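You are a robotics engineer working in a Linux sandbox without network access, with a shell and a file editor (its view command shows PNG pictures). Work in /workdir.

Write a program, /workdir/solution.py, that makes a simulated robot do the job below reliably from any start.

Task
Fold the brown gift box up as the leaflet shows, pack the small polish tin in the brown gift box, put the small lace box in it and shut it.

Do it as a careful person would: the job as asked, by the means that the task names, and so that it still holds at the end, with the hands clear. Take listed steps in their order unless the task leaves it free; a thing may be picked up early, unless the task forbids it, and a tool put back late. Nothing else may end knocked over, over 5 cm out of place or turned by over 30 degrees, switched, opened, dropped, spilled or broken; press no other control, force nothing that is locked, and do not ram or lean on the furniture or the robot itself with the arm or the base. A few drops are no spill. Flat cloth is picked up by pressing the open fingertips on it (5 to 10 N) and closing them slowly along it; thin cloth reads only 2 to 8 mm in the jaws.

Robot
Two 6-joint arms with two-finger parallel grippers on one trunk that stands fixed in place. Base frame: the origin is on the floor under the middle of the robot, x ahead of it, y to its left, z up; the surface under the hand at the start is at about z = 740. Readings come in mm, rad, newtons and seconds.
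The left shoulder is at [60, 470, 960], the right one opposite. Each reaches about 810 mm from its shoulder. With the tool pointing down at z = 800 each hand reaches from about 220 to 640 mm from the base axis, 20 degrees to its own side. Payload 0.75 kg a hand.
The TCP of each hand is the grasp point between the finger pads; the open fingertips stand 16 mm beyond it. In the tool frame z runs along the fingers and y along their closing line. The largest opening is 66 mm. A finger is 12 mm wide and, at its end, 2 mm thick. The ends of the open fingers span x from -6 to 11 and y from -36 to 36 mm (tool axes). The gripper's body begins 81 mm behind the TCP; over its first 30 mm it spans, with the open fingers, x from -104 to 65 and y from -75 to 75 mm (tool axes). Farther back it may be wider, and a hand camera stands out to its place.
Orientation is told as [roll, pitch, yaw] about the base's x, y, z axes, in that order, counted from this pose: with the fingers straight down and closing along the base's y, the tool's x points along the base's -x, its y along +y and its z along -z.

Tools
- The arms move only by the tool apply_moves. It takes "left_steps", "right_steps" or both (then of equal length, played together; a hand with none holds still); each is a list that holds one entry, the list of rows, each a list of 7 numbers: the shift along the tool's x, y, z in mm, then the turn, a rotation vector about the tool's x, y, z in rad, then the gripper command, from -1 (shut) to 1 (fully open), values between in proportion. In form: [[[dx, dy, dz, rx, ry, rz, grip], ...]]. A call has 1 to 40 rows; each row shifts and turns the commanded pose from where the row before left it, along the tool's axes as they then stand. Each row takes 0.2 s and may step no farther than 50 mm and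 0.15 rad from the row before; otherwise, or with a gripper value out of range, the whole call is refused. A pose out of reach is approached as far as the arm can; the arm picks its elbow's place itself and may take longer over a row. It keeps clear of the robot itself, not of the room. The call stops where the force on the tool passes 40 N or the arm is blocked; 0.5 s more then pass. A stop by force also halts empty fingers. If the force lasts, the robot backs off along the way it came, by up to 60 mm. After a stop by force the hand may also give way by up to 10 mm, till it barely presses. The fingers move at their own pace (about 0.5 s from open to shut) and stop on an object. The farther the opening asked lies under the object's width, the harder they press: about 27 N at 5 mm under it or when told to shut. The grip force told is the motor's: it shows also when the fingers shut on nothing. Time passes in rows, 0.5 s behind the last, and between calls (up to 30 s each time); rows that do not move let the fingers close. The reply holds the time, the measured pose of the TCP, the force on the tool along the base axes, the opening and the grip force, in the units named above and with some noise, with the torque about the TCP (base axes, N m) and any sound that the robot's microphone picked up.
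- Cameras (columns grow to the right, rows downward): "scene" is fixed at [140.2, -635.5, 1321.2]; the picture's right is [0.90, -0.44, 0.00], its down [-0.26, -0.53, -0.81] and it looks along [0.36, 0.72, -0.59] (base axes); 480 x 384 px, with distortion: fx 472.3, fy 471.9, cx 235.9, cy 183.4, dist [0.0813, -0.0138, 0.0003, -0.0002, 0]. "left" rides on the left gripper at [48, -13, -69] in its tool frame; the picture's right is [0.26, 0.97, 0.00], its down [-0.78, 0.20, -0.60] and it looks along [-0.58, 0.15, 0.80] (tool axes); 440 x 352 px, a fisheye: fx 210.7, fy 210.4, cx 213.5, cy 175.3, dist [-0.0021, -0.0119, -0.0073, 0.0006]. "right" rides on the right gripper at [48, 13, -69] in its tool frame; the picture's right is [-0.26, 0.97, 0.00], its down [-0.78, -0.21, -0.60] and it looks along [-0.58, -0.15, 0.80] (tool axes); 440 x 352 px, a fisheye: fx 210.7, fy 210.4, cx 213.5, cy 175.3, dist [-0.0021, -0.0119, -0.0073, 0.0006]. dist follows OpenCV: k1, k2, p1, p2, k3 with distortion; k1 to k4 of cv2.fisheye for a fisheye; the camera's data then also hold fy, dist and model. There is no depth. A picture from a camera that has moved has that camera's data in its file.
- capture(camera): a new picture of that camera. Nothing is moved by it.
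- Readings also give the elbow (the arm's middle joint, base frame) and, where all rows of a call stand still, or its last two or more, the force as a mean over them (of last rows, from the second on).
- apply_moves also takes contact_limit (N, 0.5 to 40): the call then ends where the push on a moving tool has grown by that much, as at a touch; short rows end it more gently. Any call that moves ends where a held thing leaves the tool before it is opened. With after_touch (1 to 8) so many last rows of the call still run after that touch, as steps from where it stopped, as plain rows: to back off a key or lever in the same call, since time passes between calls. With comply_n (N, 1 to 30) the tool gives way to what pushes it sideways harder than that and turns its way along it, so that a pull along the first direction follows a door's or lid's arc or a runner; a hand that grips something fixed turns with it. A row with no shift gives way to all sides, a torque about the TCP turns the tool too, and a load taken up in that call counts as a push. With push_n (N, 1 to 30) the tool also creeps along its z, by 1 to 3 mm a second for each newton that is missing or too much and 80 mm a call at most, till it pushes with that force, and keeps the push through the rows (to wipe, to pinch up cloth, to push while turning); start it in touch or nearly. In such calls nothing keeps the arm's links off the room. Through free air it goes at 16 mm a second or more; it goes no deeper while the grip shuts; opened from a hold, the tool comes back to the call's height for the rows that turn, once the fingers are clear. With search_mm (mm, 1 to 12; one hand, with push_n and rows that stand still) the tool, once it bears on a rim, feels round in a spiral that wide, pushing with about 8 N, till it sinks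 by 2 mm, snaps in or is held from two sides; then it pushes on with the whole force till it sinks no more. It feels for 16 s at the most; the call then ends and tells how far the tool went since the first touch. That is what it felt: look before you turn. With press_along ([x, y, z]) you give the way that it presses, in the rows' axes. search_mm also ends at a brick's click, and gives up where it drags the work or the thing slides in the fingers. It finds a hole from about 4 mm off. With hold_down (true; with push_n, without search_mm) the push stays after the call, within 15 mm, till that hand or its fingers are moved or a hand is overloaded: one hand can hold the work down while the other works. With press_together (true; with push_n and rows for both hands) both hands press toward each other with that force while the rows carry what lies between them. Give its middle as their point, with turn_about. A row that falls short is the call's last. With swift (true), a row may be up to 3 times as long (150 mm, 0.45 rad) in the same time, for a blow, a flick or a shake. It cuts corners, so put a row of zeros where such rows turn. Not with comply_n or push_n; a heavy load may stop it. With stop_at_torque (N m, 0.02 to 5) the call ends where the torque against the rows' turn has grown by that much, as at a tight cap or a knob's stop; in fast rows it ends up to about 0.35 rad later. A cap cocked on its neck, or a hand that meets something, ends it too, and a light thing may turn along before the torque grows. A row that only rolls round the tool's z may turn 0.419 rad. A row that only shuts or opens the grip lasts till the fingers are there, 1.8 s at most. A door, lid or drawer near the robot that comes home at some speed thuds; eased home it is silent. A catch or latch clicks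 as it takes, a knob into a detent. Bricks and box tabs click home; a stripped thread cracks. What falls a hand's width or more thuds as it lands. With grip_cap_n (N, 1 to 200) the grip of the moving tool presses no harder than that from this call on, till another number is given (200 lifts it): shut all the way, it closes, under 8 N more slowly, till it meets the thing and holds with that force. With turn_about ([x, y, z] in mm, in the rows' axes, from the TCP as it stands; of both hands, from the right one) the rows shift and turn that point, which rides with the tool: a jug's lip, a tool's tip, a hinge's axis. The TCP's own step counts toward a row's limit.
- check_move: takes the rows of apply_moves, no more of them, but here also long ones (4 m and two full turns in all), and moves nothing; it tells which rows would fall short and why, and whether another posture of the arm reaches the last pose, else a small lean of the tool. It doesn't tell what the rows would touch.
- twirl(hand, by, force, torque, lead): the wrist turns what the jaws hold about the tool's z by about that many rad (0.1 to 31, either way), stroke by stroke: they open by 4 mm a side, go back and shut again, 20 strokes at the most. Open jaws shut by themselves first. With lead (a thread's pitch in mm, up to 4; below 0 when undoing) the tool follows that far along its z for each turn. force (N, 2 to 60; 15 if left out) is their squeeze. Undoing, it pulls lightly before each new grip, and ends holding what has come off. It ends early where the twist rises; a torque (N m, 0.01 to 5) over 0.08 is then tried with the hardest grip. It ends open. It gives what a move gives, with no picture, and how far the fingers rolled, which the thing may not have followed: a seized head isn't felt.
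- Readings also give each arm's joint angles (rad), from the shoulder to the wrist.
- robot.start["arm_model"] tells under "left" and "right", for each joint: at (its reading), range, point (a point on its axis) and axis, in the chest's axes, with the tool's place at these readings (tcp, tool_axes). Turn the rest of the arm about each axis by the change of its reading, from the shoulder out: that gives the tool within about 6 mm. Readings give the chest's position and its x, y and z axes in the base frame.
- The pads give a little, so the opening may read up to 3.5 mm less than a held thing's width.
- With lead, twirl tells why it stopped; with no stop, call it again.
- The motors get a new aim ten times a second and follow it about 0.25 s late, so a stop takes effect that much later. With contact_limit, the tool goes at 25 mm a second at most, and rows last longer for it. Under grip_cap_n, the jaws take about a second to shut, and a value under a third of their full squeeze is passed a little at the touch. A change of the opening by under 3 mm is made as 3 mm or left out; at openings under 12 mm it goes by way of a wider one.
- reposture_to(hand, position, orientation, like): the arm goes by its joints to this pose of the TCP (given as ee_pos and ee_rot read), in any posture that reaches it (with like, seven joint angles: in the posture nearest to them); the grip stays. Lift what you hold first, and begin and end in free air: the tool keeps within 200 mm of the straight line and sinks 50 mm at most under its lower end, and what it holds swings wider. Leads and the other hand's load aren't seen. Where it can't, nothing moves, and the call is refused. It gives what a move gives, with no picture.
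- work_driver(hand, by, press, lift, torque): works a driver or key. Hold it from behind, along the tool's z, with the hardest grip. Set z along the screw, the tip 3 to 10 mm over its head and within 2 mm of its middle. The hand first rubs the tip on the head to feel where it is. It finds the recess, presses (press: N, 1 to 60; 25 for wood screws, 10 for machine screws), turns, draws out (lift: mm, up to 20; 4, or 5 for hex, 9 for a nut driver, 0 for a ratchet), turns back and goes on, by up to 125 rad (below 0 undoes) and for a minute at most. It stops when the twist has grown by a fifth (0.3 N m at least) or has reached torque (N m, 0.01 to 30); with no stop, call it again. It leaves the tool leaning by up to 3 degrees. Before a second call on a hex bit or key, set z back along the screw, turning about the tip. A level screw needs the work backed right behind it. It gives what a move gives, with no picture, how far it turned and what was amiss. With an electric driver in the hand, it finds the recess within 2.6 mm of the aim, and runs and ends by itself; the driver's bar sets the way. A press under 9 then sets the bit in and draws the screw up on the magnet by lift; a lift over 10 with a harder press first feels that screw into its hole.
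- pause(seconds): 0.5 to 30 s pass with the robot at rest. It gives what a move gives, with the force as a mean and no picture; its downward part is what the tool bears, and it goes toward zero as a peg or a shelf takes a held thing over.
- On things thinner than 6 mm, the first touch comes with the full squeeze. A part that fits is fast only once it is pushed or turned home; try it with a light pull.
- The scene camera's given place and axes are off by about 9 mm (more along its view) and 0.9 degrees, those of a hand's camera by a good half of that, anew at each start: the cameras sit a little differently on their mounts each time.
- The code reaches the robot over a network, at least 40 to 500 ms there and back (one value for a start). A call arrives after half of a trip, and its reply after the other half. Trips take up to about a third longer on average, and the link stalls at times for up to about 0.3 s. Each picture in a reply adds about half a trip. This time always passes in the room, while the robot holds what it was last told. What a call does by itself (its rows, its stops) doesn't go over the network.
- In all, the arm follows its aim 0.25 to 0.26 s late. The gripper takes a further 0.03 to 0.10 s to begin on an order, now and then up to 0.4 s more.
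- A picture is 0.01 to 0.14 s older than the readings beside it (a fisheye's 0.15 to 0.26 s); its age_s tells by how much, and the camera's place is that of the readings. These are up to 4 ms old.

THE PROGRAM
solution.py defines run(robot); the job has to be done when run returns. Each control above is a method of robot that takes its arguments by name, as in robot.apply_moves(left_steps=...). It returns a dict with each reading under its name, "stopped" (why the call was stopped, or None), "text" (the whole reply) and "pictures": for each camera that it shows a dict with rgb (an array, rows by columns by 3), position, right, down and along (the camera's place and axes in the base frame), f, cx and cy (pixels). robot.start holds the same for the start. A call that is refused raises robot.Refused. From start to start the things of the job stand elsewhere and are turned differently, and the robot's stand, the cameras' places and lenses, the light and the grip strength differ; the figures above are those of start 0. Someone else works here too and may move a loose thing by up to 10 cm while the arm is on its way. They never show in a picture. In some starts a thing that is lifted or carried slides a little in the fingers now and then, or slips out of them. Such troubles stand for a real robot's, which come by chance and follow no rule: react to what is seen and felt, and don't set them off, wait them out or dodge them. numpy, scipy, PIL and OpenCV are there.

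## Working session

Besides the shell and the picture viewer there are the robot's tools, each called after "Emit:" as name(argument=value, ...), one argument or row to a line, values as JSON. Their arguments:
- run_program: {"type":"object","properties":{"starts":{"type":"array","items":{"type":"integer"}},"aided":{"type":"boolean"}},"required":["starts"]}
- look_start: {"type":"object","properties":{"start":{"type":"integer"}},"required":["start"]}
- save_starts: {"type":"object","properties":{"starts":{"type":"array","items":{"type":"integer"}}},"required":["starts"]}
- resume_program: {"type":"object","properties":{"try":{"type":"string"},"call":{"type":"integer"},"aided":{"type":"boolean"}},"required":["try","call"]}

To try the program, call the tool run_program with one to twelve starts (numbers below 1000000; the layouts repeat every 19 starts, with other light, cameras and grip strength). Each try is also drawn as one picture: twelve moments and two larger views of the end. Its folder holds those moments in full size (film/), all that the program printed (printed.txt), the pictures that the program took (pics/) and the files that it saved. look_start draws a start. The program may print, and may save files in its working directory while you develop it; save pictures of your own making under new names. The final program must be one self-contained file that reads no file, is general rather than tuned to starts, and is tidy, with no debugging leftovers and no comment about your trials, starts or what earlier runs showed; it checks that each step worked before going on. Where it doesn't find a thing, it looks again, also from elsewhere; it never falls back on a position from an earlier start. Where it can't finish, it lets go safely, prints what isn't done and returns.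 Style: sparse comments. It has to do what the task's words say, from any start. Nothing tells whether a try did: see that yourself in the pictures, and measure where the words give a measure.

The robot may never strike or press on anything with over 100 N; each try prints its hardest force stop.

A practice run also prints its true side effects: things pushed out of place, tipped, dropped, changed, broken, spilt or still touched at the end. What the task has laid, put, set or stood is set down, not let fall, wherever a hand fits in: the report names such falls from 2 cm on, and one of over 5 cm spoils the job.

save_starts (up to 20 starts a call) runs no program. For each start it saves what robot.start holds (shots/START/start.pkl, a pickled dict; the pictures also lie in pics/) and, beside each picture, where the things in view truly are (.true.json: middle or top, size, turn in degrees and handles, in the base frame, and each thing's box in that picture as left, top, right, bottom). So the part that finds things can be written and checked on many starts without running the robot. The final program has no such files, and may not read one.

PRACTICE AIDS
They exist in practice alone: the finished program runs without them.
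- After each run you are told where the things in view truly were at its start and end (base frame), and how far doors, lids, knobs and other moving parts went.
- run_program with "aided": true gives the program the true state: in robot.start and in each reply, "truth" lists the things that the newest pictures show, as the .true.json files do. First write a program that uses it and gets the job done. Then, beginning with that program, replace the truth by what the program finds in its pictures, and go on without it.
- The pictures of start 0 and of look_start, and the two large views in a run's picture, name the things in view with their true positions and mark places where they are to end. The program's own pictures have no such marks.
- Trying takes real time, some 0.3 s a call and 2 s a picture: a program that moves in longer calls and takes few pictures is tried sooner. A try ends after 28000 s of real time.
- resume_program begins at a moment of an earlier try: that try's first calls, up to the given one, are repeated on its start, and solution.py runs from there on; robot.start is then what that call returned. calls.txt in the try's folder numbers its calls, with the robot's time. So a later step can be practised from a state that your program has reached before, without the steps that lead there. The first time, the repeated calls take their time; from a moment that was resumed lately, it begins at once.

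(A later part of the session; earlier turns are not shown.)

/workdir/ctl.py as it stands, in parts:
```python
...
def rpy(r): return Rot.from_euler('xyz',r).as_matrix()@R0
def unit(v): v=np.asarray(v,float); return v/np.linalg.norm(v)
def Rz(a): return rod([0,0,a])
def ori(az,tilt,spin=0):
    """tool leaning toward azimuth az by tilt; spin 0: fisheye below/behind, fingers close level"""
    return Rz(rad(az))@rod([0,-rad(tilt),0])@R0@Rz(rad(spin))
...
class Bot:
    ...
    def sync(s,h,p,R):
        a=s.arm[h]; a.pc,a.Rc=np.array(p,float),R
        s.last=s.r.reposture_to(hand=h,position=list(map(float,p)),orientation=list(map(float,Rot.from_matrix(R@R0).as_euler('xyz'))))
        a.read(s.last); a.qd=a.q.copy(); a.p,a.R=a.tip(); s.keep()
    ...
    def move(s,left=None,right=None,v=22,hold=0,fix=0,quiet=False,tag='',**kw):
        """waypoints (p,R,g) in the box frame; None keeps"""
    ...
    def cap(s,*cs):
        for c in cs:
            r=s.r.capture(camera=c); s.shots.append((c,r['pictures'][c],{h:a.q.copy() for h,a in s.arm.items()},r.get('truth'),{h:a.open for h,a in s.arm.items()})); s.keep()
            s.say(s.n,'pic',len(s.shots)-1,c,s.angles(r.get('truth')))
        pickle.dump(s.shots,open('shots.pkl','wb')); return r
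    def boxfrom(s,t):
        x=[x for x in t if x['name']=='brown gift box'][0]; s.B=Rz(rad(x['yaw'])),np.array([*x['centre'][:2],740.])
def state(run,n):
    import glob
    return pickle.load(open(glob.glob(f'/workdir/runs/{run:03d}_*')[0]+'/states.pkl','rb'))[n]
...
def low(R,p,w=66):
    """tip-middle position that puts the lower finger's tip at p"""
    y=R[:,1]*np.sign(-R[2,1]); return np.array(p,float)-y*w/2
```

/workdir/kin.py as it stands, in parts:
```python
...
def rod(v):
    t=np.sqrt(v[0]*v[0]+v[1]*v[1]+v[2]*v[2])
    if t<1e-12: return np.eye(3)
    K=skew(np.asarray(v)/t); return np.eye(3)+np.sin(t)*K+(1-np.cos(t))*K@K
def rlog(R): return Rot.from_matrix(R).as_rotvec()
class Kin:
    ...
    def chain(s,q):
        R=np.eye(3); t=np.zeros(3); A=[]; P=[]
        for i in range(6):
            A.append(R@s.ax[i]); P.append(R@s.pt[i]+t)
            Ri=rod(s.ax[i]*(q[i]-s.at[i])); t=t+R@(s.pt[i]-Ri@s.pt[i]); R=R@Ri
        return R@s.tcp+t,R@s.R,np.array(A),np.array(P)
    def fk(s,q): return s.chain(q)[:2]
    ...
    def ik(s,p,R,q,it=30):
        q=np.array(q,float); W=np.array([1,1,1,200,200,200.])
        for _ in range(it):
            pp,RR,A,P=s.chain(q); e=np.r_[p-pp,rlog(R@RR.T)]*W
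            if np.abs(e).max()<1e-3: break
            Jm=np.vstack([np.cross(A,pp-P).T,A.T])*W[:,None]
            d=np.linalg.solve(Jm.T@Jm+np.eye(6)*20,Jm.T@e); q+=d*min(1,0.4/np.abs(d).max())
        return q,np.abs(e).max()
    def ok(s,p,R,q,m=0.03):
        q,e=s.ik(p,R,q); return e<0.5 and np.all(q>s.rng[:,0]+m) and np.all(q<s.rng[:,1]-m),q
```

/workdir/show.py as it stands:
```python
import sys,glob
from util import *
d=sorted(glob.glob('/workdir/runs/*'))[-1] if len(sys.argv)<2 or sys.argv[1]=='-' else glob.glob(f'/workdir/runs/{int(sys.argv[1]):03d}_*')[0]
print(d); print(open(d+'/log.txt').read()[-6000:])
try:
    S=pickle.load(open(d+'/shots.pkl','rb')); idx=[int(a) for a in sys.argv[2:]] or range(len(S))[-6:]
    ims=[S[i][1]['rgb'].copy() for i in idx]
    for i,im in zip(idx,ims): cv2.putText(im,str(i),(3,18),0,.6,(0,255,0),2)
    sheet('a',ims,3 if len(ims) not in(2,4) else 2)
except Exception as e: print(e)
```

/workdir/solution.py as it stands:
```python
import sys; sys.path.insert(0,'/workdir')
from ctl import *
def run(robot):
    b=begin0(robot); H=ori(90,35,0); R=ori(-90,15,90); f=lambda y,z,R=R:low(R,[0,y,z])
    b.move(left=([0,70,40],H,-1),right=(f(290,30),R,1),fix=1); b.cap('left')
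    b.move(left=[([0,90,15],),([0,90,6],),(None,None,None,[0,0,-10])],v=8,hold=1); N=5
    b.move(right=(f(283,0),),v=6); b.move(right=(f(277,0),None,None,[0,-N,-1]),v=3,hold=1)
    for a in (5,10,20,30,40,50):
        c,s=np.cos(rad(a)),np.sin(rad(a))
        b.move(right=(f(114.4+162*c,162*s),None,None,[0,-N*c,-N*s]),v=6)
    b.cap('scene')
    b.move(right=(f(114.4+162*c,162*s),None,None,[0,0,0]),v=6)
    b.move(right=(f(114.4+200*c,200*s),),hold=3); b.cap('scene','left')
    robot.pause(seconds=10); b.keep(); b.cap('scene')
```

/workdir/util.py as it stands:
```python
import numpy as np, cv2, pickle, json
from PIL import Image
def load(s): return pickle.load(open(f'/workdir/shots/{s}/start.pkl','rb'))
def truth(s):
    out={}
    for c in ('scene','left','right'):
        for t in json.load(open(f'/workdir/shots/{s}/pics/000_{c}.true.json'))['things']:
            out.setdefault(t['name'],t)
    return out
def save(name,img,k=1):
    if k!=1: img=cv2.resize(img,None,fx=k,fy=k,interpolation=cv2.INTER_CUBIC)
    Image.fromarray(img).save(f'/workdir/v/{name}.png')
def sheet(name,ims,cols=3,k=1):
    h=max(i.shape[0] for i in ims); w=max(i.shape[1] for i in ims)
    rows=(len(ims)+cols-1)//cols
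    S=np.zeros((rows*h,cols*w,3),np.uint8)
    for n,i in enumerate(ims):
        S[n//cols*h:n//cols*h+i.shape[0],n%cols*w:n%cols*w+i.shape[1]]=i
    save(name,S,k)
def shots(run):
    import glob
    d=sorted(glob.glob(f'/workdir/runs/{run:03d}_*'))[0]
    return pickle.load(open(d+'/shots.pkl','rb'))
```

Emit:
run_program(
  starts=[0],
  aided=true,
)

```text
start 0: the program ran to its end; ended at 40 s after 21 calls; force stops 0; side effects: care box back is still touched; picture: runs/014_start0/film.png
truly, at the start (base frame, mm): brown gift box middle [395.0, 29.0, 741.0], turned 175.0 degrees; small polish tin middle [316.0, 283.0, 749.0], turned -86.0 degrees; brown gift box inside top [395.0, 28.0, 743.0], turned 175.0 degrees; small lace box middle [538.0, 285.0, 749.0], turned -131.0 degrees; shoe cream jar middle [378.0, 455.0, 766.0], turned -85.0 degrees; shoe cream jar middle [463.0, 455.0, 766.0], turned -100.0 degrees; brown gift box right back ear middle [277.0, -50.0, 741.0], turned to 0.0 degrees (shut 90.0, open 0.0); brown gift box right side middle [285.0, 40.0, 741.0], turned to 0.0 degrees (shut 90.0, open 0.0); shoe cream jar middle [548.0, 455.0, 766.0], turned -70.0 degrees; brown gift box back wall middle [387.0, -61.0, 741.0], turned to -0.0 degrees (shut 90.0, open 0.0); brown gift box right lid wing middle [279.0, -140.0, 741.0], turned to 0.0 degrees (shut 90.0, open 0.0); foot rest middle [403.0, 540.0, 753.0], turned 0.0 degrees; brown gift box lid middle [379.0, -146.0, 741.0], turned to -0.0 degrees (shut 90.0, open 0.0); brown gift box right front ear middle [293.0, 132.0, 741.0], turned to -0.0 degrees (shut 90.0, open 0.0); brown gift box inner wall middle [408.0, 174.0, 741.0], turned to -0.0 degrees (shut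 90.0, open 0.0); thumb nut middle [528.0, 540.0, 747.0], turned 0.0 degrees
truly, at the end (base frame, mm): brown gift box middle [393.0, 33.0, 741.0], turned 175.0 degrees; small polish tin middle [316.0, 283.0, 749.0], turned -86.0 degrees; small lace box middle [538.0, 285.0, 749.0], turned -131.0 degrees; brown gift box back wall middle [385.0, -58.0, 741.0], turned to -0.0 degrees (shut 90.0, open 0.0); brown gift box lid middle [378.0, -141.0, 758.0], turned to 15.2 degrees (shut 90.0, open 0.0); brown gift box right back ear middle [275.0, -48.0, 742.0], turned to 0.0 degrees (shut 90.0, open 0.0); brown gift box left back ear middle [495.0, -66.0, 742.0], turned to 0.0 degrees (shut 90.0, open 0.0); brown gift box right lid wing middle [278.0, -135.0, 758.0], turned to 0.0 degrees (shut 90.0, open 0.0); brown gift box left lid wing middle [477.0, -152.0, 758.0], turned to 0.0 degrees (shut 90.0, open 0.0); brown gift box right side middle [282.0, 42.0, 742.0], turned to 0.0 degrees (shut 90.0, open 0.0); brown gift box left side middle [503.0, 24.0, 742.0], turned to 0.0 degrees (shut 90.0, open 0.0); brown gift box lid flap middle [372.0, -219.0, 779.0], turned to 0.9 degrees (shut 90.0, open 0.0); brown gift box front wall middle [400.0, 123.0, 742.0], turned to -0.0 degrees (shut 90.0, open 0.0); brown gift box wall top middle [403.0, 151.0, 742.0], turned to -0.0 degrees (shut 90.0, open 0.0); brown gift box right front ear middle [290.0, 134.0, 742.0], turned to -0.0 degrees (shut 90.0, open 0.0); brown gift box inner wall middle [405.0, 177.0, 742.0], turned to -0.0 degrees (shut 90.0, open 0.0)
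truly, parts that move: brown gift box right back ear turns from 90 (shut) to 0 (open) degrees: 0 at the start, 0 to 0 on the way, 0 at the end; brown gift box right side turns from 90 (shut) to 0 (open) degrees: 0 at the start, 0 to 0 on the way, 0 at the end; brown gift box back wall turns from 90 (shut) to 0 (open) degrees: -0 at the start, -0 to -0 on the way, -0 at the end; brown gift box right lid wing turns from 90 (shut) to 0 (open) degrees: 0 at the start, 0 to 0 on the way, 0 at the end; brown gift box lid turns from 90 (shut) to 0 (open) degrees: -0 at the start, -0 to 47.1 on the way, 15.2 at the end; brown gift box right front ear turns from 90 (shut) to 0 (open) degrees: -0 at the start, -0 to -0 on the way, -0 at the end; brown gift box inner wall turns from 90 (shut) to 0 (open) degrees: -0 at the start, -0 to -0 on the way, -0 at the end; brown gift box lid flap turns from 90 (shut) to 0 (open) degrees: 0 at the start, 0 to 4.5 on the way, 0.9 at the end
```

```bash
cd /workdir && python3 show.py
```

```text
/workdir/runs/014_start0
4  L (-0.3,70.8,40.3) e(-0.3,0.8,0.3) r0.1 o0 R (-0.1,258.8,38.3) e(-0.1,0.7,-0.2) r0.2 o66 box [395.0, 29.0, 741.0] 175.0 0 
5 pic 0 left box [395.0, 29.0, 741.0] 175.0 0 
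6  L (0.7,89.8,5.0) e(0.7,-0.2,-1.0) r0.7 o0 box [394.0, 30.0, 741.0] 175.0 0 
7  R (-0.3,250.4,9.9) e(-0.3,-0.7,1.3) r0.4 o66 box [394.0, 31.0, 741.0] 175.0 0 
8  R (1.6,243.0,9.1) e(1.6,-2.1,0.6) r0.3 o66 box [394.0, 31.0, 741.0] 175.0 0 
9  R (0.8,241.9,22.6) e(0.8,-2.0,-0.0) r0.4 o66 box [394.0, 31.0, 741.0] 175.0 0 lid=5
10  R (0.5,240.0,35.5) e(0.5,-2.0,-1.2) r0.5 o66 box [393.0, 32.0, 741.0] 175.0 0 lid=9 lf=2
11  R (0.6,232.9,62.7) e(0.6,-1.9,-1.3) r0.5 o66 box [393.0, 32.0, 741.0] 175.0 0 lid=18 lf=4
12  R (0.5,221.7,87.8) e(0.5,-1.1,-1.7) r0.6 o66 box [393.0, 32.0, 741.0] 175.0 0 lid=28 lf=4
13  R (0.4,204.7,112.3) e(0.4,-1.9,-0.3) r0.3 o66 box [393.0, 32.0, 741.0] 175.0 0 lid=38 lf=4
14  R (0.2,187.3,130.3) e(0.2,0.6,-2.3) r0.3 o66 box [393.0, 32.0, 741.0] 175.0 0 lid=47 lf=4
15 pic 1 scene box [393.0, 32.0, 741.0] 175.0 0 lid=47 lf=4
16  R (-0.6,187.2,132.8) e(-0.6,0.6,0.2) r0.3 o66 box [393.0, 32.0, 741.0] 175.0 0 lid=15 lf=1
17  R (0.8,211.7,161.8) e(0.8,0.6,0.0) r0.5 o66 box [393.0, 33.0, 741.0] 175.0 0 lid=15 lf=1
18 pic 2 scene box [393.0, 33.0, 741.0] 175.0 0 lid=15 lf=1
19 pic 3 left box [393.0, 33.0, 741.0] 175.0 0 lid=15 lf=1
21 pic 4 scene box [393.0, 33.0, 741.0] 175.0 0 lid=15 lf=1
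```

```bash
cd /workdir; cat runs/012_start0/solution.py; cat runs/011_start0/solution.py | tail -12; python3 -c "
from util import *
s=load(0); print({k:v for k,v in s['arm_model']['left'].items()})"
```

```text
import sys; sys.path.insert(0,'/workdir')
from ctl import *
def run(robot):
    b=Bot(robot,state(11,8)); R=ori(180,15,-90); f=lambda x,z:low(R,[x,40,z])
    b.move(left=(None,None,None,[0,0,-14]),hold=2)
    for N in(9,):
        b.boxfrom(b.last['truth'])
        b.move(right=(f(141,15),R,1,[0,0,0]),fix=1); b.move(right=(f(140,0),),v=4); b.move(right=(f(134,0),None,None,[-N,0,-1]),left=(None,None,None,[N*.5,0,-14]),v=3,hold=1)
        for t in(5,10,15,20,30,45):
            c,s=np.cos(rad(t)),np.sin(rad(t)); b.move(right=(f(86.6+47*c,47*s),None,None,[-N*c,0,-N*s]),v=4)
    b.move(right=(f(110,32),None,None,[-1,0,0]),left=(None,None,None,[0,0,-14]),v=4)
    for x,z in((100,30),(88,30),(75,25),(62,18),(55,10)):
        b.move(right=[(f(90,min(z+4,30)),),(f(x,z),None,None,[-1,0,0])][x>85:],v=5,hold=2)
        b.move(right=[(f(x+15,z),None,None,[0,0,0]),(f(135,25),)],v=6,hold=3)
    b.cap('right','left')
    for i in range(3): b.last=robot.pause(seconds=10); b.keep(); b.report([])
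    b.move(left=([-45,-30,14],),fix=1); b.move(left=([-45,-30,6],),v=4); b.move(left=(None,None,None,[0,0,-10]),hold=2)
    b.boxfrom(b.last['truth'])
    b.move(right=(f(141,15),),fix=1); b.move(right=(f(140,0),),v=4); b.move(right=(f(135,0),None,None,[-5,0,0]),v=3,hold=1)
    b.cap('right')
    for t in(10,20,30,45):
        c,s=np.cos(rad(t)),np.sin(rad(t)); b.move(right=(f(86.6+48*c,48*s),None,None,[-5*c,0,-3*s]),v=4)
    b.move(right=(f(110,32),None,None,[-1,0,0]),v=4)
    for x,z in((100,30),(88,30),(75,25),(62,18),(55,10)):
        b.move(right=[(f(90,min(z+4,30)),),(f(x,z),None,None,[-1,0,0])][x>85:],v=5,hold=2); b.cap('right')
        b.move(right=[(f(x+15,z),None,None,[0,0,0]),(f(135,25),)],v=6,hold=3)
    b.cap('right','left')
    for i in range(3): b.last=robot.pause(seconds=10); b.keep(); b.report([])
{'at': [0.29374, 0.0014, 0.0, 1.69175, -0.00157, 1.45718, 0.29252], 'range': [[-3.05433, 3.05433], [-1.81514, 1.22173], [0.0, 0.0], [0.03491, 3.10669], [-3.05433, 3.05433], [-1.8326, 2.19911], [-3.05433, 3.05433]], 'point': [[60.0, 470.0, -48.0], [60.0, 470.0, 0.0], [60.0, 470.0, 0.0], [117.4, 452.6, 299.9], [307.4, 395.2, 275.5], [402.4, 366.4, 263.3], [401.6, 366.8, 158.5]], 'axis': [[0.0, 0.0, -1.0], [0.2896, 0.9572, 0.0], [0.0, 0.0, 0.0], [0.2896, 0.9572, 0.0], [-0.95, 0.2874, 0.1222], [0.2898, 0.9571, 0.0016], [0.008, -0.0041, 1.0]], 'slides': [False, False, False, False, False, False, False], 'tcp': [400.9, 367.2, 63.5], 'tool_axes': [[-1.0, 0.0007, 0.0072], [0.0007, 1.0, 0.0041], [-0.0072, 0.0041, -1.0]]}
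```

View /workdir/runs/014_start0/film.png

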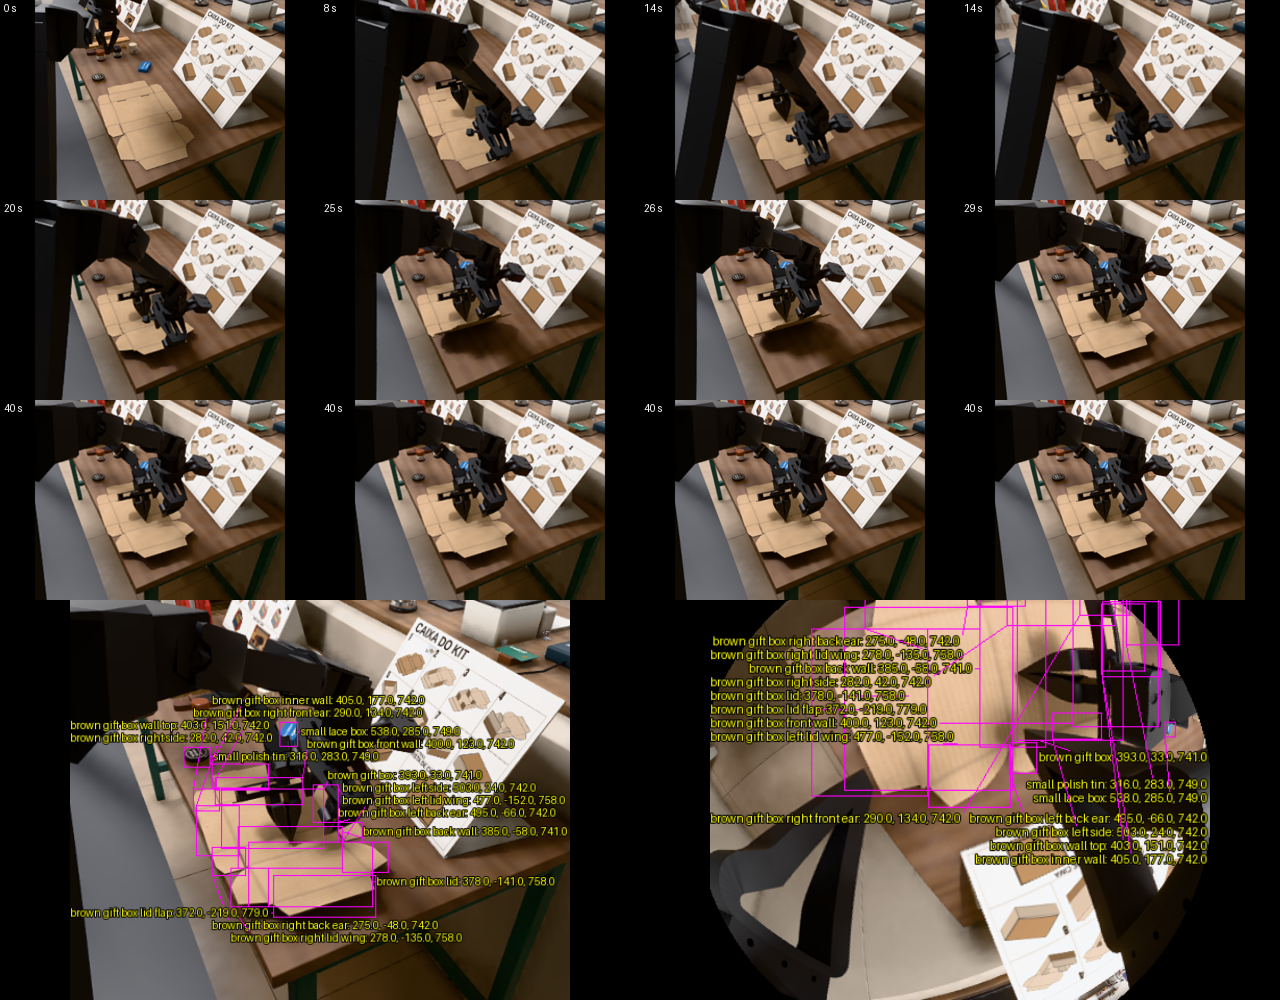

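```bash
cd /workdir && cat >> ctl.py <<'E'
def pad(n,alpha,beta=0,spin=-90):
    """pad normal toward azimuth n, tilt alpha toward n, lean beta toward n+90"""
    return Rz(rad(n))@rod([rad(beta),0,0])@ori(0,alpha,spin)
E
cat > solution.py <<'E'
import sys; sys.path.insert(0,'/workdir')
from ctl import *
def run(robot):
    b=Bot(robot,state(14,21)); H=ori(-90,25,90); R=pad(180,30,-25,90); f=lambda x,z,R=R:low(R,[x,-20,z])
    b.boxfrom(b.last['truth'])
    b.move(left=[([0,80,30],None,None,[0,0,0]),([30,-40,110],None,1),(f(150,80),R)],right=[([0,230,120],H,-1),([0,190,45],)])
    b.move(right=[([0,190,6],),(None,None,None,[0,0,-4])],v=6,hold=2); b.cap('left')
    b.move(left=[(f(150,3),)],v=12,fix=1); b.move(left=(f(126,3),),v=6)
    b.move(right=[([0,190,60],None,None,[0,0,0]),([0,60,60],ori(-90,35,90)),([20,30,20],)],v=15)
    b.move(right=[([20,30,6],),(None,None,None,[0,0,-12])],v=6,hold=1); b.cap('left'); b.boxfrom(b.last['truth'])
    def arc(t):
        t=rad(t); c,s=np.cos(t),np.sin(t); d=rad(55)
        if t<d: return f(86.6+48*c-10*np.cos(d),max(2,48*s-10*np.sin(d)))
        return f(86.6+38*c+2*s,38*s-2*c)
    for top in(30,60,90,110,130):
        b.move(left=[(arc(t),) for t in range(30,top+1,10)],v=6,hold=1,tag=f'to {top}')
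        if top==110:b.cap('left')
        b.move(left=[(arc(t),) for t in range(top,9,-10)],v=8,hold=2,tag='back')
    b.cap('left','right')
E
python3 dry.py 0 r
```

```text
dry ok 42
```

Emit:
resume_program(
  try="014_start0",
  call=21,
  aided=true,
)

```text
start 0: the program crashed; ended at 50 s after 6 calls; force stops 0; side effects: care box lid is still touched; picture: runs/015_start0/film.png
truly, at the start (base frame, mm): brown gift box middle [395.0, 29.0, 741.0], turned 175.0 degrees; small polish tin middle [316.0, 283.0, 749.0], turned -86.0 degrees; brown gift box inside top [395.0, 28.0, 743.0], turned 175.0 degrees; small lace box middle [538.0, 285.0, 749.0], turned -131.0 degrees; shoe cream jar middle [378.0, 455.0, 766.0], turned -85.0 degrees; shoe cream jar middle [463.0, 455.0, 766.0], turned -100.0 degrees; brown gift box right back ear middle [277.0, -50.0, 741.0], turned to 0.0 degrees (shut 90.0, open 0.0); brown gift box right side middle [285.0, 40.0, 741.0], turned to 0.0 degrees (shut 90.0, open 0.0); shoe cream jar middle [548.0, 455.0, 766.0], turned -70.0 degrees; brown gift box back wall middle [387.0, -61.0, 741.0], turned to -0.0 degrees (shut 90.0, open 0.0); brown gift box right lid wing middle [279.0, -140.0, 741.0], turned to 0.0 degrees (shut 90.0, open 0.0); foot rest middle [403.0, 540.0, 753.0], turned 0.0 degrees; brown gift box lid middle [379.0, -146.0, 741.0], turned to -0.0 degrees (shut 90.0, open 0.0); brown gift box right front ear middle [293.0, 132.0, 741.0], turned to -0.0 degrees (shut 90.0, open 0.0); brown gift box inner wall middle [408.0, 174.0, 741.0], turned to -0.0 degrees (shut 90.0, open 0.0); thumb nut middle [528.0, 540.0, 747.0], turned 0.0 degrees
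truly, at the end (base frame, mm): brown gift box middle [390.0, 35.0, 761.0], turned 175.0 degrees; brown gift box inside top [390.0, 34.0, 762.0], turned 175.0 degrees; brown gift box lid middle [375.0, -139.0, 741.0], turned to 10.6 degrees (shut 90.0, open 0.0); brown gift box lid flap middle [368.0, -219.0, 742.0], turned to 0.9 degrees (shut 90.0, open 0.0); brown gift box right side middle [280.0, 45.0, 761.0], turned to 0.0 degrees (shut 90.0, open 0.0); brown gift box right front ear middle [288.0, 136.0, 775.0], turned to 0.0 degrees (shut 90.0, open 0.0); brown gift box left lid wing middle [474.0, -150.0, 741.0], turned to 0.0 degrees (shut 90.0, open 0.0); brown gift box right lid wing middle [275.0, -133.0, 741.0], turned to 0.0 degrees (shut 90.0, open 0.0); brown gift box back wall middle [382.0, -54.0, 746.0], turned to -1.6 degrees (shut 90.0, open 0.0); brown gift box right back ear middle [272.0, -44.0, 747.0], turned to 0.0 degrees (shut 90.0, open 0.0); brown gift box front wall middle [398.0, 125.0, 775.0], turned to -0.0 degrees (shut 90.0, open 0.0); brown gift box left back ear middle [492.0, -63.0, 747.0], turned to 0.0 degrees (shut 90.0, open 0.0); brown gift box wall top middle [400.0, 152.0, 779.0], turned to -0.0 degrees (shut 90.0, open 0.0); brown gift box inner wall middle [402.0, 178.0, 783.0], turned to -0.0 degrees (shut 90.0, open 0.0); brown gift box left side middle [500.0, 26.0, 761.0], turned to 0.0 degrees (shut 90.0, open 0.0); brown gift box left front ear middle [508.0, 117.0, 775.0], turned to 0.0 degrees (shut 90.0, open 0.0)
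truly, parts that move: brown gift box right back ear turns from 90 (shut) to 0 (open) degrees: 0 at the start, 0 to 0 on the way, 0 at the end; brown gift box right side turns from 90 (shut) to 0 (open) degrees: 0 at the start, 0 to 0 on the way, 0 at the end; brown gift box back wall turns from 90 (shut) to 0 (open) degrees: -0 at the start, -1.6 to -0 on the way, -1.6 at the end; brown gift box right lid wing turns from 90 (shut) to 0 (open) degrees: 0 at the start, 0 to 0 on the way, 0 at the end; brown gift box lid turns from 90 (shut) to 0 (open) degrees: -0 at the start, -0 to 47.1 on the way, 10.6 at the end; brown gift box right front ear turns from 90 (shut) to 0 (open) degrees: -0 at the start, -0 to -0 on the way, 0 at the end; brown gift box inner wall turns from 90 (shut) to 0 (open) degrees: -0 at the start, -0 to -0 on the way, -0 at the end; brown gift box lid flap turns from 90 (shut) to 0 (open) degrees: 0 at the start, 0 to 4.5 on the way, 0.9 at the end
Traceback (most recent call last):
  File "solution.py", line 8, in run
    b.move(left=[(f(150,3),)],v=12,fix=1); b.move(left=(f(126,3),),v=6)
                                           ~~~~~~^^^^^^^^^^^^^^^^^^^^^^
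  File "/workdir/ctl.py", line 69, in move
    s.send({h:s.arm[h].rows(dense[h]+dense[h][-1:]*hold) for h in paths},**kw)
    ~~~~~~^^^^^^^^^^^^^^^^^^^^^^^^^^^^^^^^^^^^^^^^^^^^^^^^^^^^^^^^^^^^^^^^^^^^
  File "/workdir/ctl.py", line 89, in send
    s.last=s.r.apply_moves(**{h+'_steps':[r[i:i+40]] for h,r in rows.items()},**kw)
           ~~~~~~~~~~~~~~~^^^^^^^^^^^^^^^^^^^^^^^^^^^^^^^^^^^^^^^^^^^^^^^^^^^^^^^^^
Refused: row 1 steps farther than a row can; nothing moved
```

```bash
cd /workdir && python3 show.py
```

```text
/workdir/runs/015_start0
22  L (121.6,-28.1,93.9) e(0.1,-1.1,-1.1) r0.4 o66 R (-0.1,188.8,44.4) e(-0.1,-1.2,-0.6) r0.1 o0 box [390.0, 37.0, 742.0] 175.0 0 lid=15 lf=1
23  R (1.6,191.5,2.6) e(1.6,1.5,-3.4) r0.8 o0 box [390.0, 35.0, 761.0] 175.0 9 bw=-2 lid=11 lf=1
24 pic 0 left box [390.0, 35.0, 761.0] 175.0 9 bw=-2 lid=11 lf=1
26  L (123.3,-26.9,64.0) e(1.9,0.1,46.0) r0.3 o66 box [390.0, 35.0, 761.0] 175.0 9 bw=-2 lid=11 lf=1 left hand out of reach, approached as far as the arm can: row 1 (row 1: the arm would meet the robot's body; short by 39.0 mm and 0.052 rad)
```

View /workdir/v/a.png

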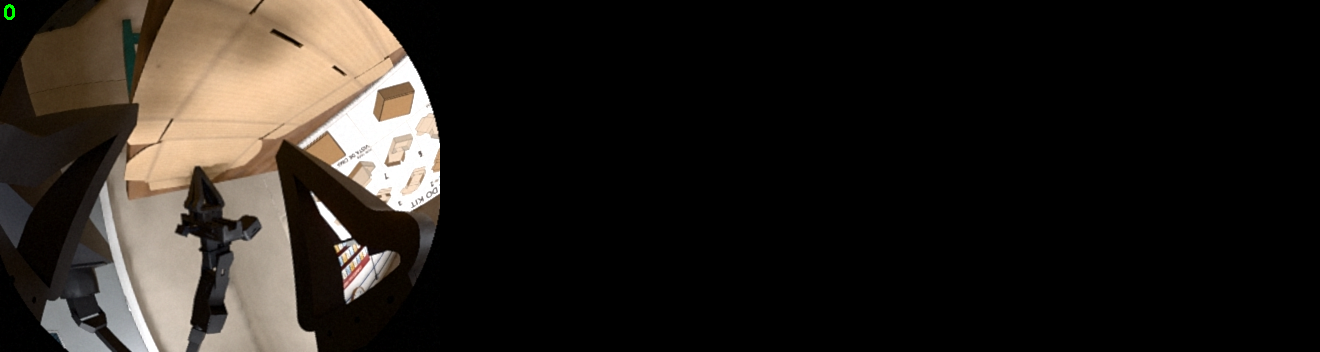

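```bash
cd /workdir; cat > solution.py <<'E'
import sys; sys.path.insert(0,'/workdir')
from ctl import *
def run(robot):
    b=Bot(robot); rng=np.random.default_rng(0); out=[]
    def probe(h,p,R,d,n=39):
        a=b.arm[h]; rows=[[*map(float,a.Rc.T@(p-a.pc)),*map(float,rlog(a.Rc.T@R)),float(a.g)]]+[[*map(float,R.T@d),0,0,0,float(a.g)]]*n
        r=robot.check_move(**{h+'_steps':[rows]}); out.append((h,p,R,d,a.g,{k:x.q.copy() for k,x in b.arm.items()},r['text']))
    b.sync('right',[400,-600,1000],rpy([0,0,0])); b.sync('left',[380,150,900],rpy([0,0,0])); a=b.arm['left']; n=0
    while n<260:
        az=rng.uniform(-130,50); R=ori(az,rng.uniform(0,60),rng.uniform(-130,130)); p=np.array([400,rng.uniform(-100,250),rng.choice([750,780,820,860])]); d=np.array([-6.,0,0])
        if a.k.ok(p,R,a.q)[0] and a.k.ok(p+d*30,R,a.q)[0]: probe('left',p,R,d); n+=1
    b.sync('right',[390,-30,830],rpy([.5,0,0])); n=0; c=np.array([390,-30,830.])
    while n<260:
        R=ori(rng.uniform(-150,30),rng.uniform(0,55),rng.uniform(-130,130)); e=c+rng.uniform(-1,1,3)*[90,40,60]; d=unit([rng.uniform(-.5,.5),-1,rng.uniform(-.3,.1)])*6; p=e-d*39
        if a.k.ok(p,R,a.q)[0] and a.k.ok(p+d*32,R,a.q)[0]: probe('left',p,R,d); n+=1
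    pickle.dump((robot.start,out),open('probe.pkl','wb'))
E
```

```text
(no output)
```

Emit:
run_program(
  starts=[0],
)

```text
start 0: the program ran to its end; ended at 117 s after 523 calls; force stops 0; side effects: none; picture: runs/016_start0/film.png
truly, at the start (base frame, mm): brown gift box middle [395.0, 29.0, 741.0], turned 175.0 degrees; small polish tin middle [316.0, 283.0, 749.0], turned -86.0 degrees; brown gift box inside top [395.0, 28.0, 743.0], turned 175.0 degrees; small lace box middle [538.0, 285.0, 749.0], turned -131.0 degrees; shoe cream jar middle [378.0, 455.0, 766.0], turned -85.0 degrees; shoe cream jar middle [463.0, 455.0, 766.0], turned -100.0 degrees; brown gift box right back ear middle [277.0, -50.0, 741.0], turned to 0.0 degrees (shut 90.0, open 0.0); brown gift box right side middle [285.0, 40.0, 741.0], turned to 0.0 degrees (shut 90.0, open 0.0); shoe cream jar middle [548.0, 455.0, 766.0], turned -70.0 degrees; brown gift box back wall middle [387.0, -61.0, 741.0], turned to -0.0 degrees (shut 90.0, open 0.0); brown gift box right lid wing middle [279.0, -140.0, 741.0], turned to 0.0 degrees (shut 90.0, open 0.0); foot rest middle [403.0, 540.0, 753.0], turned 0.0 degrees; brown gift box lid middle [379.0, -146.0, 741.0], turned to -0.0 degrees (shut 90.0, open 0.0); brown gift box right front ear middle [293.0, 132.0, 741.0], turned to -0.0 degrees (shut 90.0, open 0.0); brown gift box inner wall middle [408.0, 174.0, 741.0], turned to -0.0 degrees (shut 90.0, open 0.0); thumb nut middle [528.0, 540.0, 747.0], turned 0.0 degrees
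truly, at the end (base frame, mm): brown gift box middle [395.0, 29.0, 741.0], turned 175.0 degrees; small polish tin middle [316.0, 283.0, 749.0], turned -86.0 degrees; brown gift box inside top [395.0, 28.0, 743.0], turned 175.0 degrees; small lace box middle [538.0, 285.0, 749.0], turned -131.0 degrees; brown gift box back wall middle [387.0, -61.0, 741.0], turned to -0.0 degrees (shut 90.0, open 0.0); brown gift box right back ear middle [277.0, -50.0, 741.0], turned to 0.0 degrees (shut 90.0, open 0.0); brown gift box lid middle [379.0, -146.0, 741.0], turned to -0.0 degrees (shut 90.0, open 0.0); brown gift box left back ear middle [497.0, -70.0, 741.0], turned to 0.0 degrees (shut 90.0, open 0.0); brown gift box right side middle [285.0, 40.0, 741.0], turned to 0.0 degrees (shut 90.0, open 0.0); brown gift box left side middle [505.0, 19.0, 741.0], turned to 0.0 degrees (shut 90.0, open 0.0); brown gift box wall top middle [406.0, 147.0, 741.0], turned to -0.0 degrees (shut 90.0, open 0.0); brown gift box inner wall middle [408.0, 174.0, 741.0], turned to -0.0 degrees (shut 90.0, open 0.0); brown gift box front wall middle [403.0, 120.0, 741.0], turned to -0.0 degrees (shut 90.0, open 0.0); brown gift box right lid wing middle [279.0, -140.0, 741.0], turned to 0.0 degrees (shut 90.0, open 0.0); brown gift box right front ear middle [293.0, 132.0, 741.0], turned to -0.0 degrees (shut 90.0, open 0.0); brown gift box left lid wing middle [478.0, -158.0, 741.0], turned to 0.0 degrees (shut 90.0, open 0.0)
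truly, parts that move: brown gift box right back ear turns from 90 (shut) to 0 (open) degrees: 0 at the start, 0 to 0 on the way, 0 at the end; brown gift box right side turns from 90 (shut) to 0 (open) degrees: 0 at the start, 0 to 0 on the way, 0 at the end; brown gift box back wall turns from 90 (shut) to 0 (open) degrees: -0 at the start, -0 to -0 on the way, -0 at the end; brown gift box right lid wing turns from 90 (shut) to 0 (open) degrees: 0 at the start, 0 to 0 on the way, 0 at the end; brown gift box lid turns from 90 (shut) to 0 (open) degrees: -0 at the start, -0 to -0 on the way, -0 at the end; brown gift box right front ear turns from 90 (shut) to 0 (open) degrees: -0 at the start, -0 to -0 on the way, -0 at the end; brown gift box inner wall turns from 90 (shut) to 0 (open) degrees: -0 at the start, -0 to -0 on the way, -0 at the end; brown gift box wall top turns from 90 (shut) to 0 (open) degrees: -0 at the start, -0 to -0 on the way, -0 at the end
```

```bash
cd /workdir && python3 -c "
import pickle,re,collections
st,o=pickle.load(open('runs/016_start0/probe.pkl','rb'))
for i in (0,1,2,260,261): print(o[i][-1][:500]); print('--')
print(collections.Counter((i>=260,m) for i,x in enumerate(o) for m in set(re.findall(r'row \d+: ([^;]*)',x[-1])[:1] or ['none'])))
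"
```

```text
left hand would fall short: row 36, 37, 38, 39, 40 (row 36: the arm would meet the robot's body; short by 7.0 mm and 0.0 rad; no clear posture reaches the last pose from here; it does with the tool turned by [-0.436, 0.262, -0.157] rad about the base axes)
--
left hand would fall short: row 24, 25, 26, 27, 28, 29, 30, 31, 32, 33, 34, 35, 36, 37, 38, 39, 40 (row 24: the arm would meet the robot's body; short by 9.0 mm and 0.0 rad; no clear posture reaches the last pose from here)
--
left hand would fall short: row 27, 28, 29, 30, 31, 32, 33, 34, 35, 36, 37, 38, 39, 40 (row 27: the arm would meet the robot's body; short by 7.0 mm and 0.0 rad; no clear posture reaches the last pose from here)
--
every row is in reach
--
every row is in reach
--
Counter({(False, "the arm would meet the robot's body"): 214, (True, 'none'): 145, (True, 'the arm would meet the other arm'): 94, (False, 'none'): 32, (True, 'joint 2 at its end (1 is at the shoulder)'): 13, (False, "the arm can't take that pose from this posture"): 8, (False, 'joint 4 at its end (1 is at the shoulder)'): 5, (True, "the arm would meet the robot's body"): 3, (True, "the arm can't take that pose from this posture"): 2, (True, 'joint 6 at its end (1 is at the shoulder)'): 2, (False, 'joint 6 at its end (1 is at the shoulder)'): 1, (True, 'joint 4 at its end (1 is at the shoulder)'): 1})
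```

```bash
cd /workdir && cat > an7.py <<'E'
import pickle,re,numpy as np
from ctl import *
from scipy.optimize import least_squares
np.set_printoptions(precision=1,suppress=True,linewidth=200)
st,o=pickle.load(open('runs/016_start0/probe.pkl','rb')); K={h:Kin(st,h) for h in HANDS}
def box(x,y,z,n=5):
    return np.array(np.meshgrid(np.linspace(*x,n),np.linspace(*y,n),np.linspace(*z,n))).reshape(3,-1).T
def parts(w=66):
    f=[]
    for z in np.linspace(16,-66,9):
        x=np.interp(z,[-60,16],[-28,-2]),np.interp(z,[-60,16],[31,8]); y=w/2+np.interp(z,[-60,-35,16],[28,24,2])
        f+=[(a,s*b,z) for a in x for b in(y,w/2+np.interp(z,[-60,16],[6.5,0])) for s in(1,-1)]
    return dict(finger=np.array(f),rail=box((-17,17),(-75,75),(-68,-92)),eye=box((30,65),(-26,0),(-62,-95)),d405=box((-104,-45),(-22,22),(-75,-125)),motor=box((-45,35),(-32,32),(-90,-150)),wrist=box((-20,20),(-25,25),(-150,-215)))
P=parts(); D=[]
for h,p,R,d,g,qs,t in o[:260]:
    m=re.search(r"row (\d+): the arm would meet the robot's body",t)
    if m and int(m[1])>1:
        pp=p+d*(int(m[1])-1.5); q,_=K[h].ik(pp,R,qs[h]); _,_,A,J_=K[h].chain(q)
        W={k:pp+v@R.T for k,v in P.items()}; D.append(W)
def dist(W,x):
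    e=np.stack([W[:,0]-x[0],np.maximum(x[1]-W[:,2],W[:,2]-x[2])],1)
    return (np.linalg.norm(np.maximum(e,0),axis=1)+np.minimum(e.max(1),0)).min()
for x0 in([165,850,890,10],[165,700,900,10]):
    r=least_squares(lambda x:np.r_[[min(dist(w,x) for w in W.values())-x[3] for W in D],(x[3]-10)/10],x0,loss='soft_l1',f_scale=4)
    print(len(D),r.x,np.percentile(r.fun,[0,5,25,50,75,95,100]))
    nm=np.array([min(W,key=lambda k:dist(W[k],r.x)) for W in D])
    for k in P:
        if (nm==k).any(): print(' ',k,(nm==k).sum(),np.percentile(r.fun[:-1][nm==k],[0,25,50,75,100]))
from scipy.spatial import cKDTree
pr,Rr=K['right'].fk(o[300][5]['right']); PR=parts()
for k in PR:
    if k=='eye': PR[k]=PR[k]*[1,-1,1]
E=[]
for h,p,R,d,g,qs,t in o[260:]:
    m=re.search(r"row (\d+): the arm would meet the other",t)
    if m and int(m[1])>1:
        pp=p+d*(int(m[1])-1.5)
        E.append(min((cKDTree(pr+PR[b]@Rr.T).query(pp+P[a]@R.T)[0].min(),a,b) for a in P for b in P))
import collections
G=collections.defaultdict(list)
for d,a,b in E: G[tuple(sorted((a,b)))].append(d)
for k,v in G.items(): print(k,len(v),np.sort(v)[np.linspace(0,len(v)-1,min(7,len(v))).astype(int)])
E
python3 an7.py
```

```text
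214 [234.  862.5 842.8  10.3] [-0.4 -0.4 -0.3 -0.1  0.1  1.   2.2]
  finger 66 [-0.4 -0.2  0.   0.4  2.2]
  rail 48 [-0.4 -0.3 -0.2  0.1  1.8]
  eye 32 [-0.4 -0.3 -0.2 -0.1  0.9]
  d405 19 [-0.4 -0.3 -0.3 -0.1  0.1]
  motor 38 [-0.4 -0.3 -0.2  0.1  1.4]
  wrist 11 [-0.4 -0.3 -0.2 -0.   0.6]
214 [179.3 720.9 839.4  -4.7] [-13.5  -8.1  -2.1   0.5   2.1   4.5   7.1]
  finger 107 [-9.9  0.2  1.4  2.4  5.1]
  rail 46 [-4.8 -1.   0.3  1.7  7.1]
  eye 40 [-13.5  -7.8  -5.5  -3.6   1.5]
  d405 11 [-12.   -6.   -2.7   2.6   4.6]
  motor 9 [-7.7 -5.7 -3.6  3.5  7. ]
  wrist 1 [5.9 5.9 5.9 5.9 5.9]
('d405', 'rail') 15 [0.6 0.9 1.5 2.  2.2 2.3 2.8]
('motor', 'rail') 13 [1.1 1.2 1.3 1.6 2.  3.3 4.2]
('finger', 'rail') 7 [1.4 1.7 1.9 2.1 2.3 2.3 2.6]
('d405', 'eye') 9 [0.7 0.7 0.9 1.6 1.8 1.8 2.6]
('eye', 'rail') 5 [1.2 1.3 1.7 1.7 1.8]
('eye', 'finger') 12 [0.7 0.8 1.4 1.7 2.  3.  5.3]
('d405', 'motor') 9 [1.4 1.4 1.6 3.3 3.5 4.3 4.7]
('finger', 'motor') 7 [1.2 1.4 1.7 2.  2.4 3.1 3.4]
('rail', 'rail') 4 [1.5 1.7 2.6 4.1]
('finger', 'finger') 5 [1.2 1.4 1.8 1.9 2.3]
('eye', 'motor') 3 [0.3 1.7 1.8]
('d405', 'finger') 2 [1.8 2.9]
('d405', 'wrist') 1 [3.2]
('d405', 'd405') 2 [1.3 1.5]
```

```bash
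cd /workdir && cat > an8.py <<'E'
import pickle,re,numpy as np
from ctl import *
from scipy.optimize import least_squares
np.set_printoptions(precision=1,suppress=True,linewidth=200)
st,o=pickle.load(open('runs/016_start0/probe.pkl','rb')); K={h:Kin(st,h) for h in HANDS}
D=[]
for h,p,R,d,g,qs,t in o[:260]:
    m=re.search(r"row (\d+): the arm would meet the robot's body; short by ([\d.]+)",t)
    if m and int(m[1])>1: D.append((p+d*(int(m[1])-1.5),R,float(m[2])))
p=np.array([d[0] for d in D]); R=np.array([d[1] for d in D]); print(np.percentile([d[2] for d in D],[0,25,50,75,100]))
def dist(W,x):
    e=np.stack([W[...,0]-x[0],np.maximum(x[1]-W[...,2],W[...,2]-x[2])],-1)
    return np.linalg.norm(np.maximum(e,0),axis=-1)+np.minimum(e.max(-1),0)
def f(x,n):
    S=x[3:].reshape(n,4); S=np.r_[S,S*[1,-1,1,1]]; W=p[:,None]+np.einsum('nij,kj->nki',R,S[:,:3])
    return (dist(W,x)-S[:,3]).min(1)
rng=np.random.default_rng(0)
for n in(2,3,5,7):
    best=None
    for it in range(12):
        x0=np.r_[165,rng.uniform(600,850),890,np.c_[rng.uniform(-60,40,n),rng.uniform(0,50,n),rng.uniform(-200,0,n),rng.uniform(10,40,n)].ravel()]
        r=least_squares(lambda x:np.r_[f(x,n),(x[0]-165)/3,(x-x0)/300],x0,loss='soft_l1',f_scale=3,max_nfev=60)
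        if best is None or r.cost<best.cost: best=r
    print(n,best.x[:3],np.percentile(f(best.x,n),[0,5,25,50,75,95,100])); print(best.x[3:].reshape(n,4).tolist().__repr__()[:0],best.x[3:].reshape(n,4).round().astype(int).tolist())
E
timeout 500 python3 an8.py
```

```text
[3. 4. 6. 7. 9.]
2 [164.9 806.5 831. ] [-24.5  -9.6  -3.4   0.1   3.1   9.8  45.8]
 [[0, 30, -11, 31], [-4, 20, -88, 66]]
3 [157.1 746.6 825.1] [-19.4  -7.9  -3.7   0.2   2.5   8.2  26.6]
 [[1, 31, -9, 38], [-72, 0, -126, 60], [1, 26, -84, 69]]
5 [169.5 770.7 831.3] [-12.   -5.7  -1.6   0.1   1.9   4.1  27.3]
 [[1, 35, -44, 38], [46, 10, -83, 21], [2, 33, 6, 16], [-70, 0, -128, 49], [-1, 48, -90, 37]]
7 [169.8 630.6 831.6] [-11.9  -4.5  -1.5  -0.    1.7   4.2   6. ]
 [[-29, 14, -20, 4], [6, 7, -150, 36], [2, -33, 6, 16], [-76, 6, -119, 39], [0, 53, -88, 32], [1, 35, -45, 38], [60, 11, -84, 9]]
```

```bash
cd /workdir; cat > solution.py <<'E'
import sys; sys.path.insert(0,'/workdir')
from ctl import *
def run(robot):
    b=Bot(robot,state(14,21)); H=ori(-90,25,90); R=pad(180,30,-25,90); f=lambda x,z,R=R:low(R,[x,-20,z])
    b.boxfrom(b.last['truth'])
    b.move(left=[([0,80,30],None,None,[0,0,0]),([30,-40,110],None,1),(f(105,80),R)],right=[([0,230,120],H,-1),([0,170,45],)])
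    b.move(right=[([0,170,6],),(None,None,None,[0,0,-6])],v=6,hold=2)
    b.move(right=[([-55,170,6],)],v=6,hold=2); b.cap('left'); b.boxfrom(b.last['truth'])
    b.move(left=[(f(148,50),),(f(148,3),)],v=12,fix=1); b.move(left=(f(126,3),),v=6)
    b.move(right=[([0,190,60],None,None,[0,0,0]),([0,60,60],ori(-70,40,90)),([0,30,20],)],v=15)
    b.move(right=[([0,30,6],),(None,None,None,[0,0,-12])],v=6,hold=1); b.cap('left'); b.boxfrom(b.last['truth'])
    def arc(t):
        t=rad(t); c,s=np.cos(t),np.sin(t); d=rad(55)
        if t<d: return f(86.6+48*c-10*np.cos(d),max(2,48*s-10*np.sin(d)))
        return f(86.6+38*c+2*s,38*s-2*c)
    for top in(30,60,90,110,130):
        b.move(left=[(arc(t),) for t in range(30,top+1,10)],v=6,hold=1,tag=f'to {top}')
        if top==110:b.cap('left')
        b.move(left=[(arc(t),) for t in range(top,9,-10)],v=8,hold=2,tag='back')
    b.cap('left','right')
E
python3 dry.py 0 r
```

```text
dry ok 43
```

Emit:
resume_program(
  try="014_start0",
  call=21,
  aided=true,
)

```text
start 0: the program crashed; ended at 54 s after 7 calls; force stops 0; side effects: care box lid is still touched; picture: runs/017_start0/film.png
truly, at the start (base frame, mm): brown gift box middle [395.0, 29.0, 741.0], turned 175.0 degrees; small polish tin middle [316.0, 283.0, 749.0], turned -86.0 degrees; brown gift box inside top [395.0, 28.0, 743.0], turned 175.0 degrees; small lace box middle [538.0, 285.0, 749.0], turned -131.0 degrees; shoe cream jar middle [378.0, 455.0, 766.0], turned -85.0 degrees; shoe cream jar middle [463.0, 455.0, 766.0], turned -100.0 degrees; brown gift box right back ear middle [277.0, -50.0, 741.0], turned to 0.0 degrees (shut 90.0, open 0.0); brown gift box right side middle [285.0, 40.0, 741.0], turned to 0.0 degrees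 (shut 90.0, open 0.0); shoe cream jar middle [548.0, 455.0, 766.0], turned -70.0 degrees; brown gift box back wall middle [387.0, -61.0, 741.0], turned to -0.0 degrees (shut 90.0, open 0.0); brown gift box right lid wing middle [279.0, -140.0, 741.0], turned to 0.0 degrees (shut 90.0, open 0.0); foot rest middle [403.0, 540.0, 753.0], turned 0.0 degrees; brown gift box lid middle [379.0, -146.0, 741.0], turned to -0.0 degrees (shut 90.0, open 0.0); brown gift box right front ear middle [293.0, 132.0, 741.0], turned to -0.0 degrees (shut 90.0, open 0.0); brown gift box inner wall middle [408.0, 174.0, 741.0], turned to -0.0 degrees (shut 90.0, open 0.0); thumb nut middle [528.0, 540.0, 747.0], turned 0.0 degrees
truly, at the end (base frame, mm): brown gift box middle [395.0, 35.0, 757.0], turned 176.0 degrees; brown gift box inside top [395.0, 33.0, 758.0], turned 176.0 degrees; small lace box middle [538.0, 285.0, 749.0], turned -131.0 degrees; brown gift box lid middle [383.0, -140.0, 741.0], turned to 9.1 degrees (shut 90.0, open 0.0); brown gift box left lid wing middle [482.0, -150.0, 742.0], turned to 0.1 degrees (shut 90.0, open 0.0); brown gift box right side middle [284.0, 42.0, 757.0], turned to 0.0 degrees (shut 90.0, open 0.0); brown gift box right front ear middle [291.0, 134.0, 768.0], turned to -0.0 degrees (shut 90.0, open 0.0); brown gift box lid flap middle [377.0, -221.0, 742.0], turned to 0.9 degrees (shut 90.0, open 0.0); brown gift box back wall middle [389.0, -55.0, 745.0], turned to -2.3 degrees (shut 90.0, open 0.0); brown gift box left back ear middle [499.0, -62.0, 746.0], turned to 0.0 degrees (shut 90.0, open 0.0); brown gift box right back ear middle [278.0, -47.0, 746.0], turned to 0.0 degrees (shut 90.0, open 0.0); brown gift box right lid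 wing middle [283.0, -136.0, 742.0], turned to 0.0 degrees (shut 90.0, open 0.0); brown gift box front wall middle [401.0, 125.0, 768.0], turned to -0.0 degrees (shut 90.0, open 0.0); brown gift box wall top middle [403.0, 152.0, 771.0], turned to -0.0 degrees (shut 90.0, open 0.0); brown gift box inner wall middle [405.0, 178.0, 774.0], turned to -0.0 degrees (shut 90.0, open 0.0); brown gift box left side middle [505.0, 27.0, 757.0], turned to 0.0 degrees (shut 90.0, open 0.0)
truly, parts that move: brown gift box right back ear turns from 90 (shut) to 0 (open) degrees: 0 at the start, 0 to 0 on the way, 0 at the end; brown gift box right side turns from 90 (shut) to 0 (open) degrees: 0 at the start, 0 to 0 on the way, 0 at the end; brown gift box back wall turns from 90 (shut) to 0 (open) degrees: -0 at the start, -2.3 to -0 on the way, -2.3 at the end; brown gift box right lid wing turns from 90 (shut) to 0 (open) degrees: 0 at the start, 0 to 0 on the way, 0 at the end; brown gift box lid turns from 90 (shut) to 0 (open) degrees: -0 at the start, -0 to 15.3 on the way, 9.1 at the end; brown gift box right front ear turns from 90 (shut) to 0 (open) degrees: -0 at the start, -0 to -0 on the way, -0 at the end; brown gift box inner wall turns from 90 (shut) to 0 (open) degrees: -0 at the start, -0 to -0 on the way, -0 at the end; brown gift box left back ear turns from 90 (shut) to 0 (open) degrees: 0 at the start, 0 to 0 on the way, 0 at the end
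Traceback (most recent call last):
  File "solution.py", line 9, in run
    b.move(left=[(f(148,50),),(f(148,3),)],v=12,fix=1); b.move(left=(f(126,3),),v=6)
                                                        ~~~~~~^^^^^^^^^^^^^^^^^^^^^^
  File "/workdir/ctl.py", line 69, in move
    s.send({h:s.arm[h].rows(dense[h]+dense[h][-1:]*hold) for h in paths},**kw)
    ~~~~~~^^^^^^^^^^^^^^^^^^^^^^^^^^^^^^^^^^^^^^^^^^^^^^^^^^^^^^^^^^^^^^^^^^^^
  File "/workdir/ctl.py", line 89, in send
    s.last=s.r.apply_moves(**{h+'_steps':[r[i:i+40]] for h,r in rows.items()},**kw)
           ~~~~~~~~~~~~~~~^^^^^^^^^^^^^^^^^^^^^^^^^^^^^^^^^^^^^^^^^^^^^^^^^^^^^^^^^
Refused: row 1 steps farther than a row can; nothing moved
```

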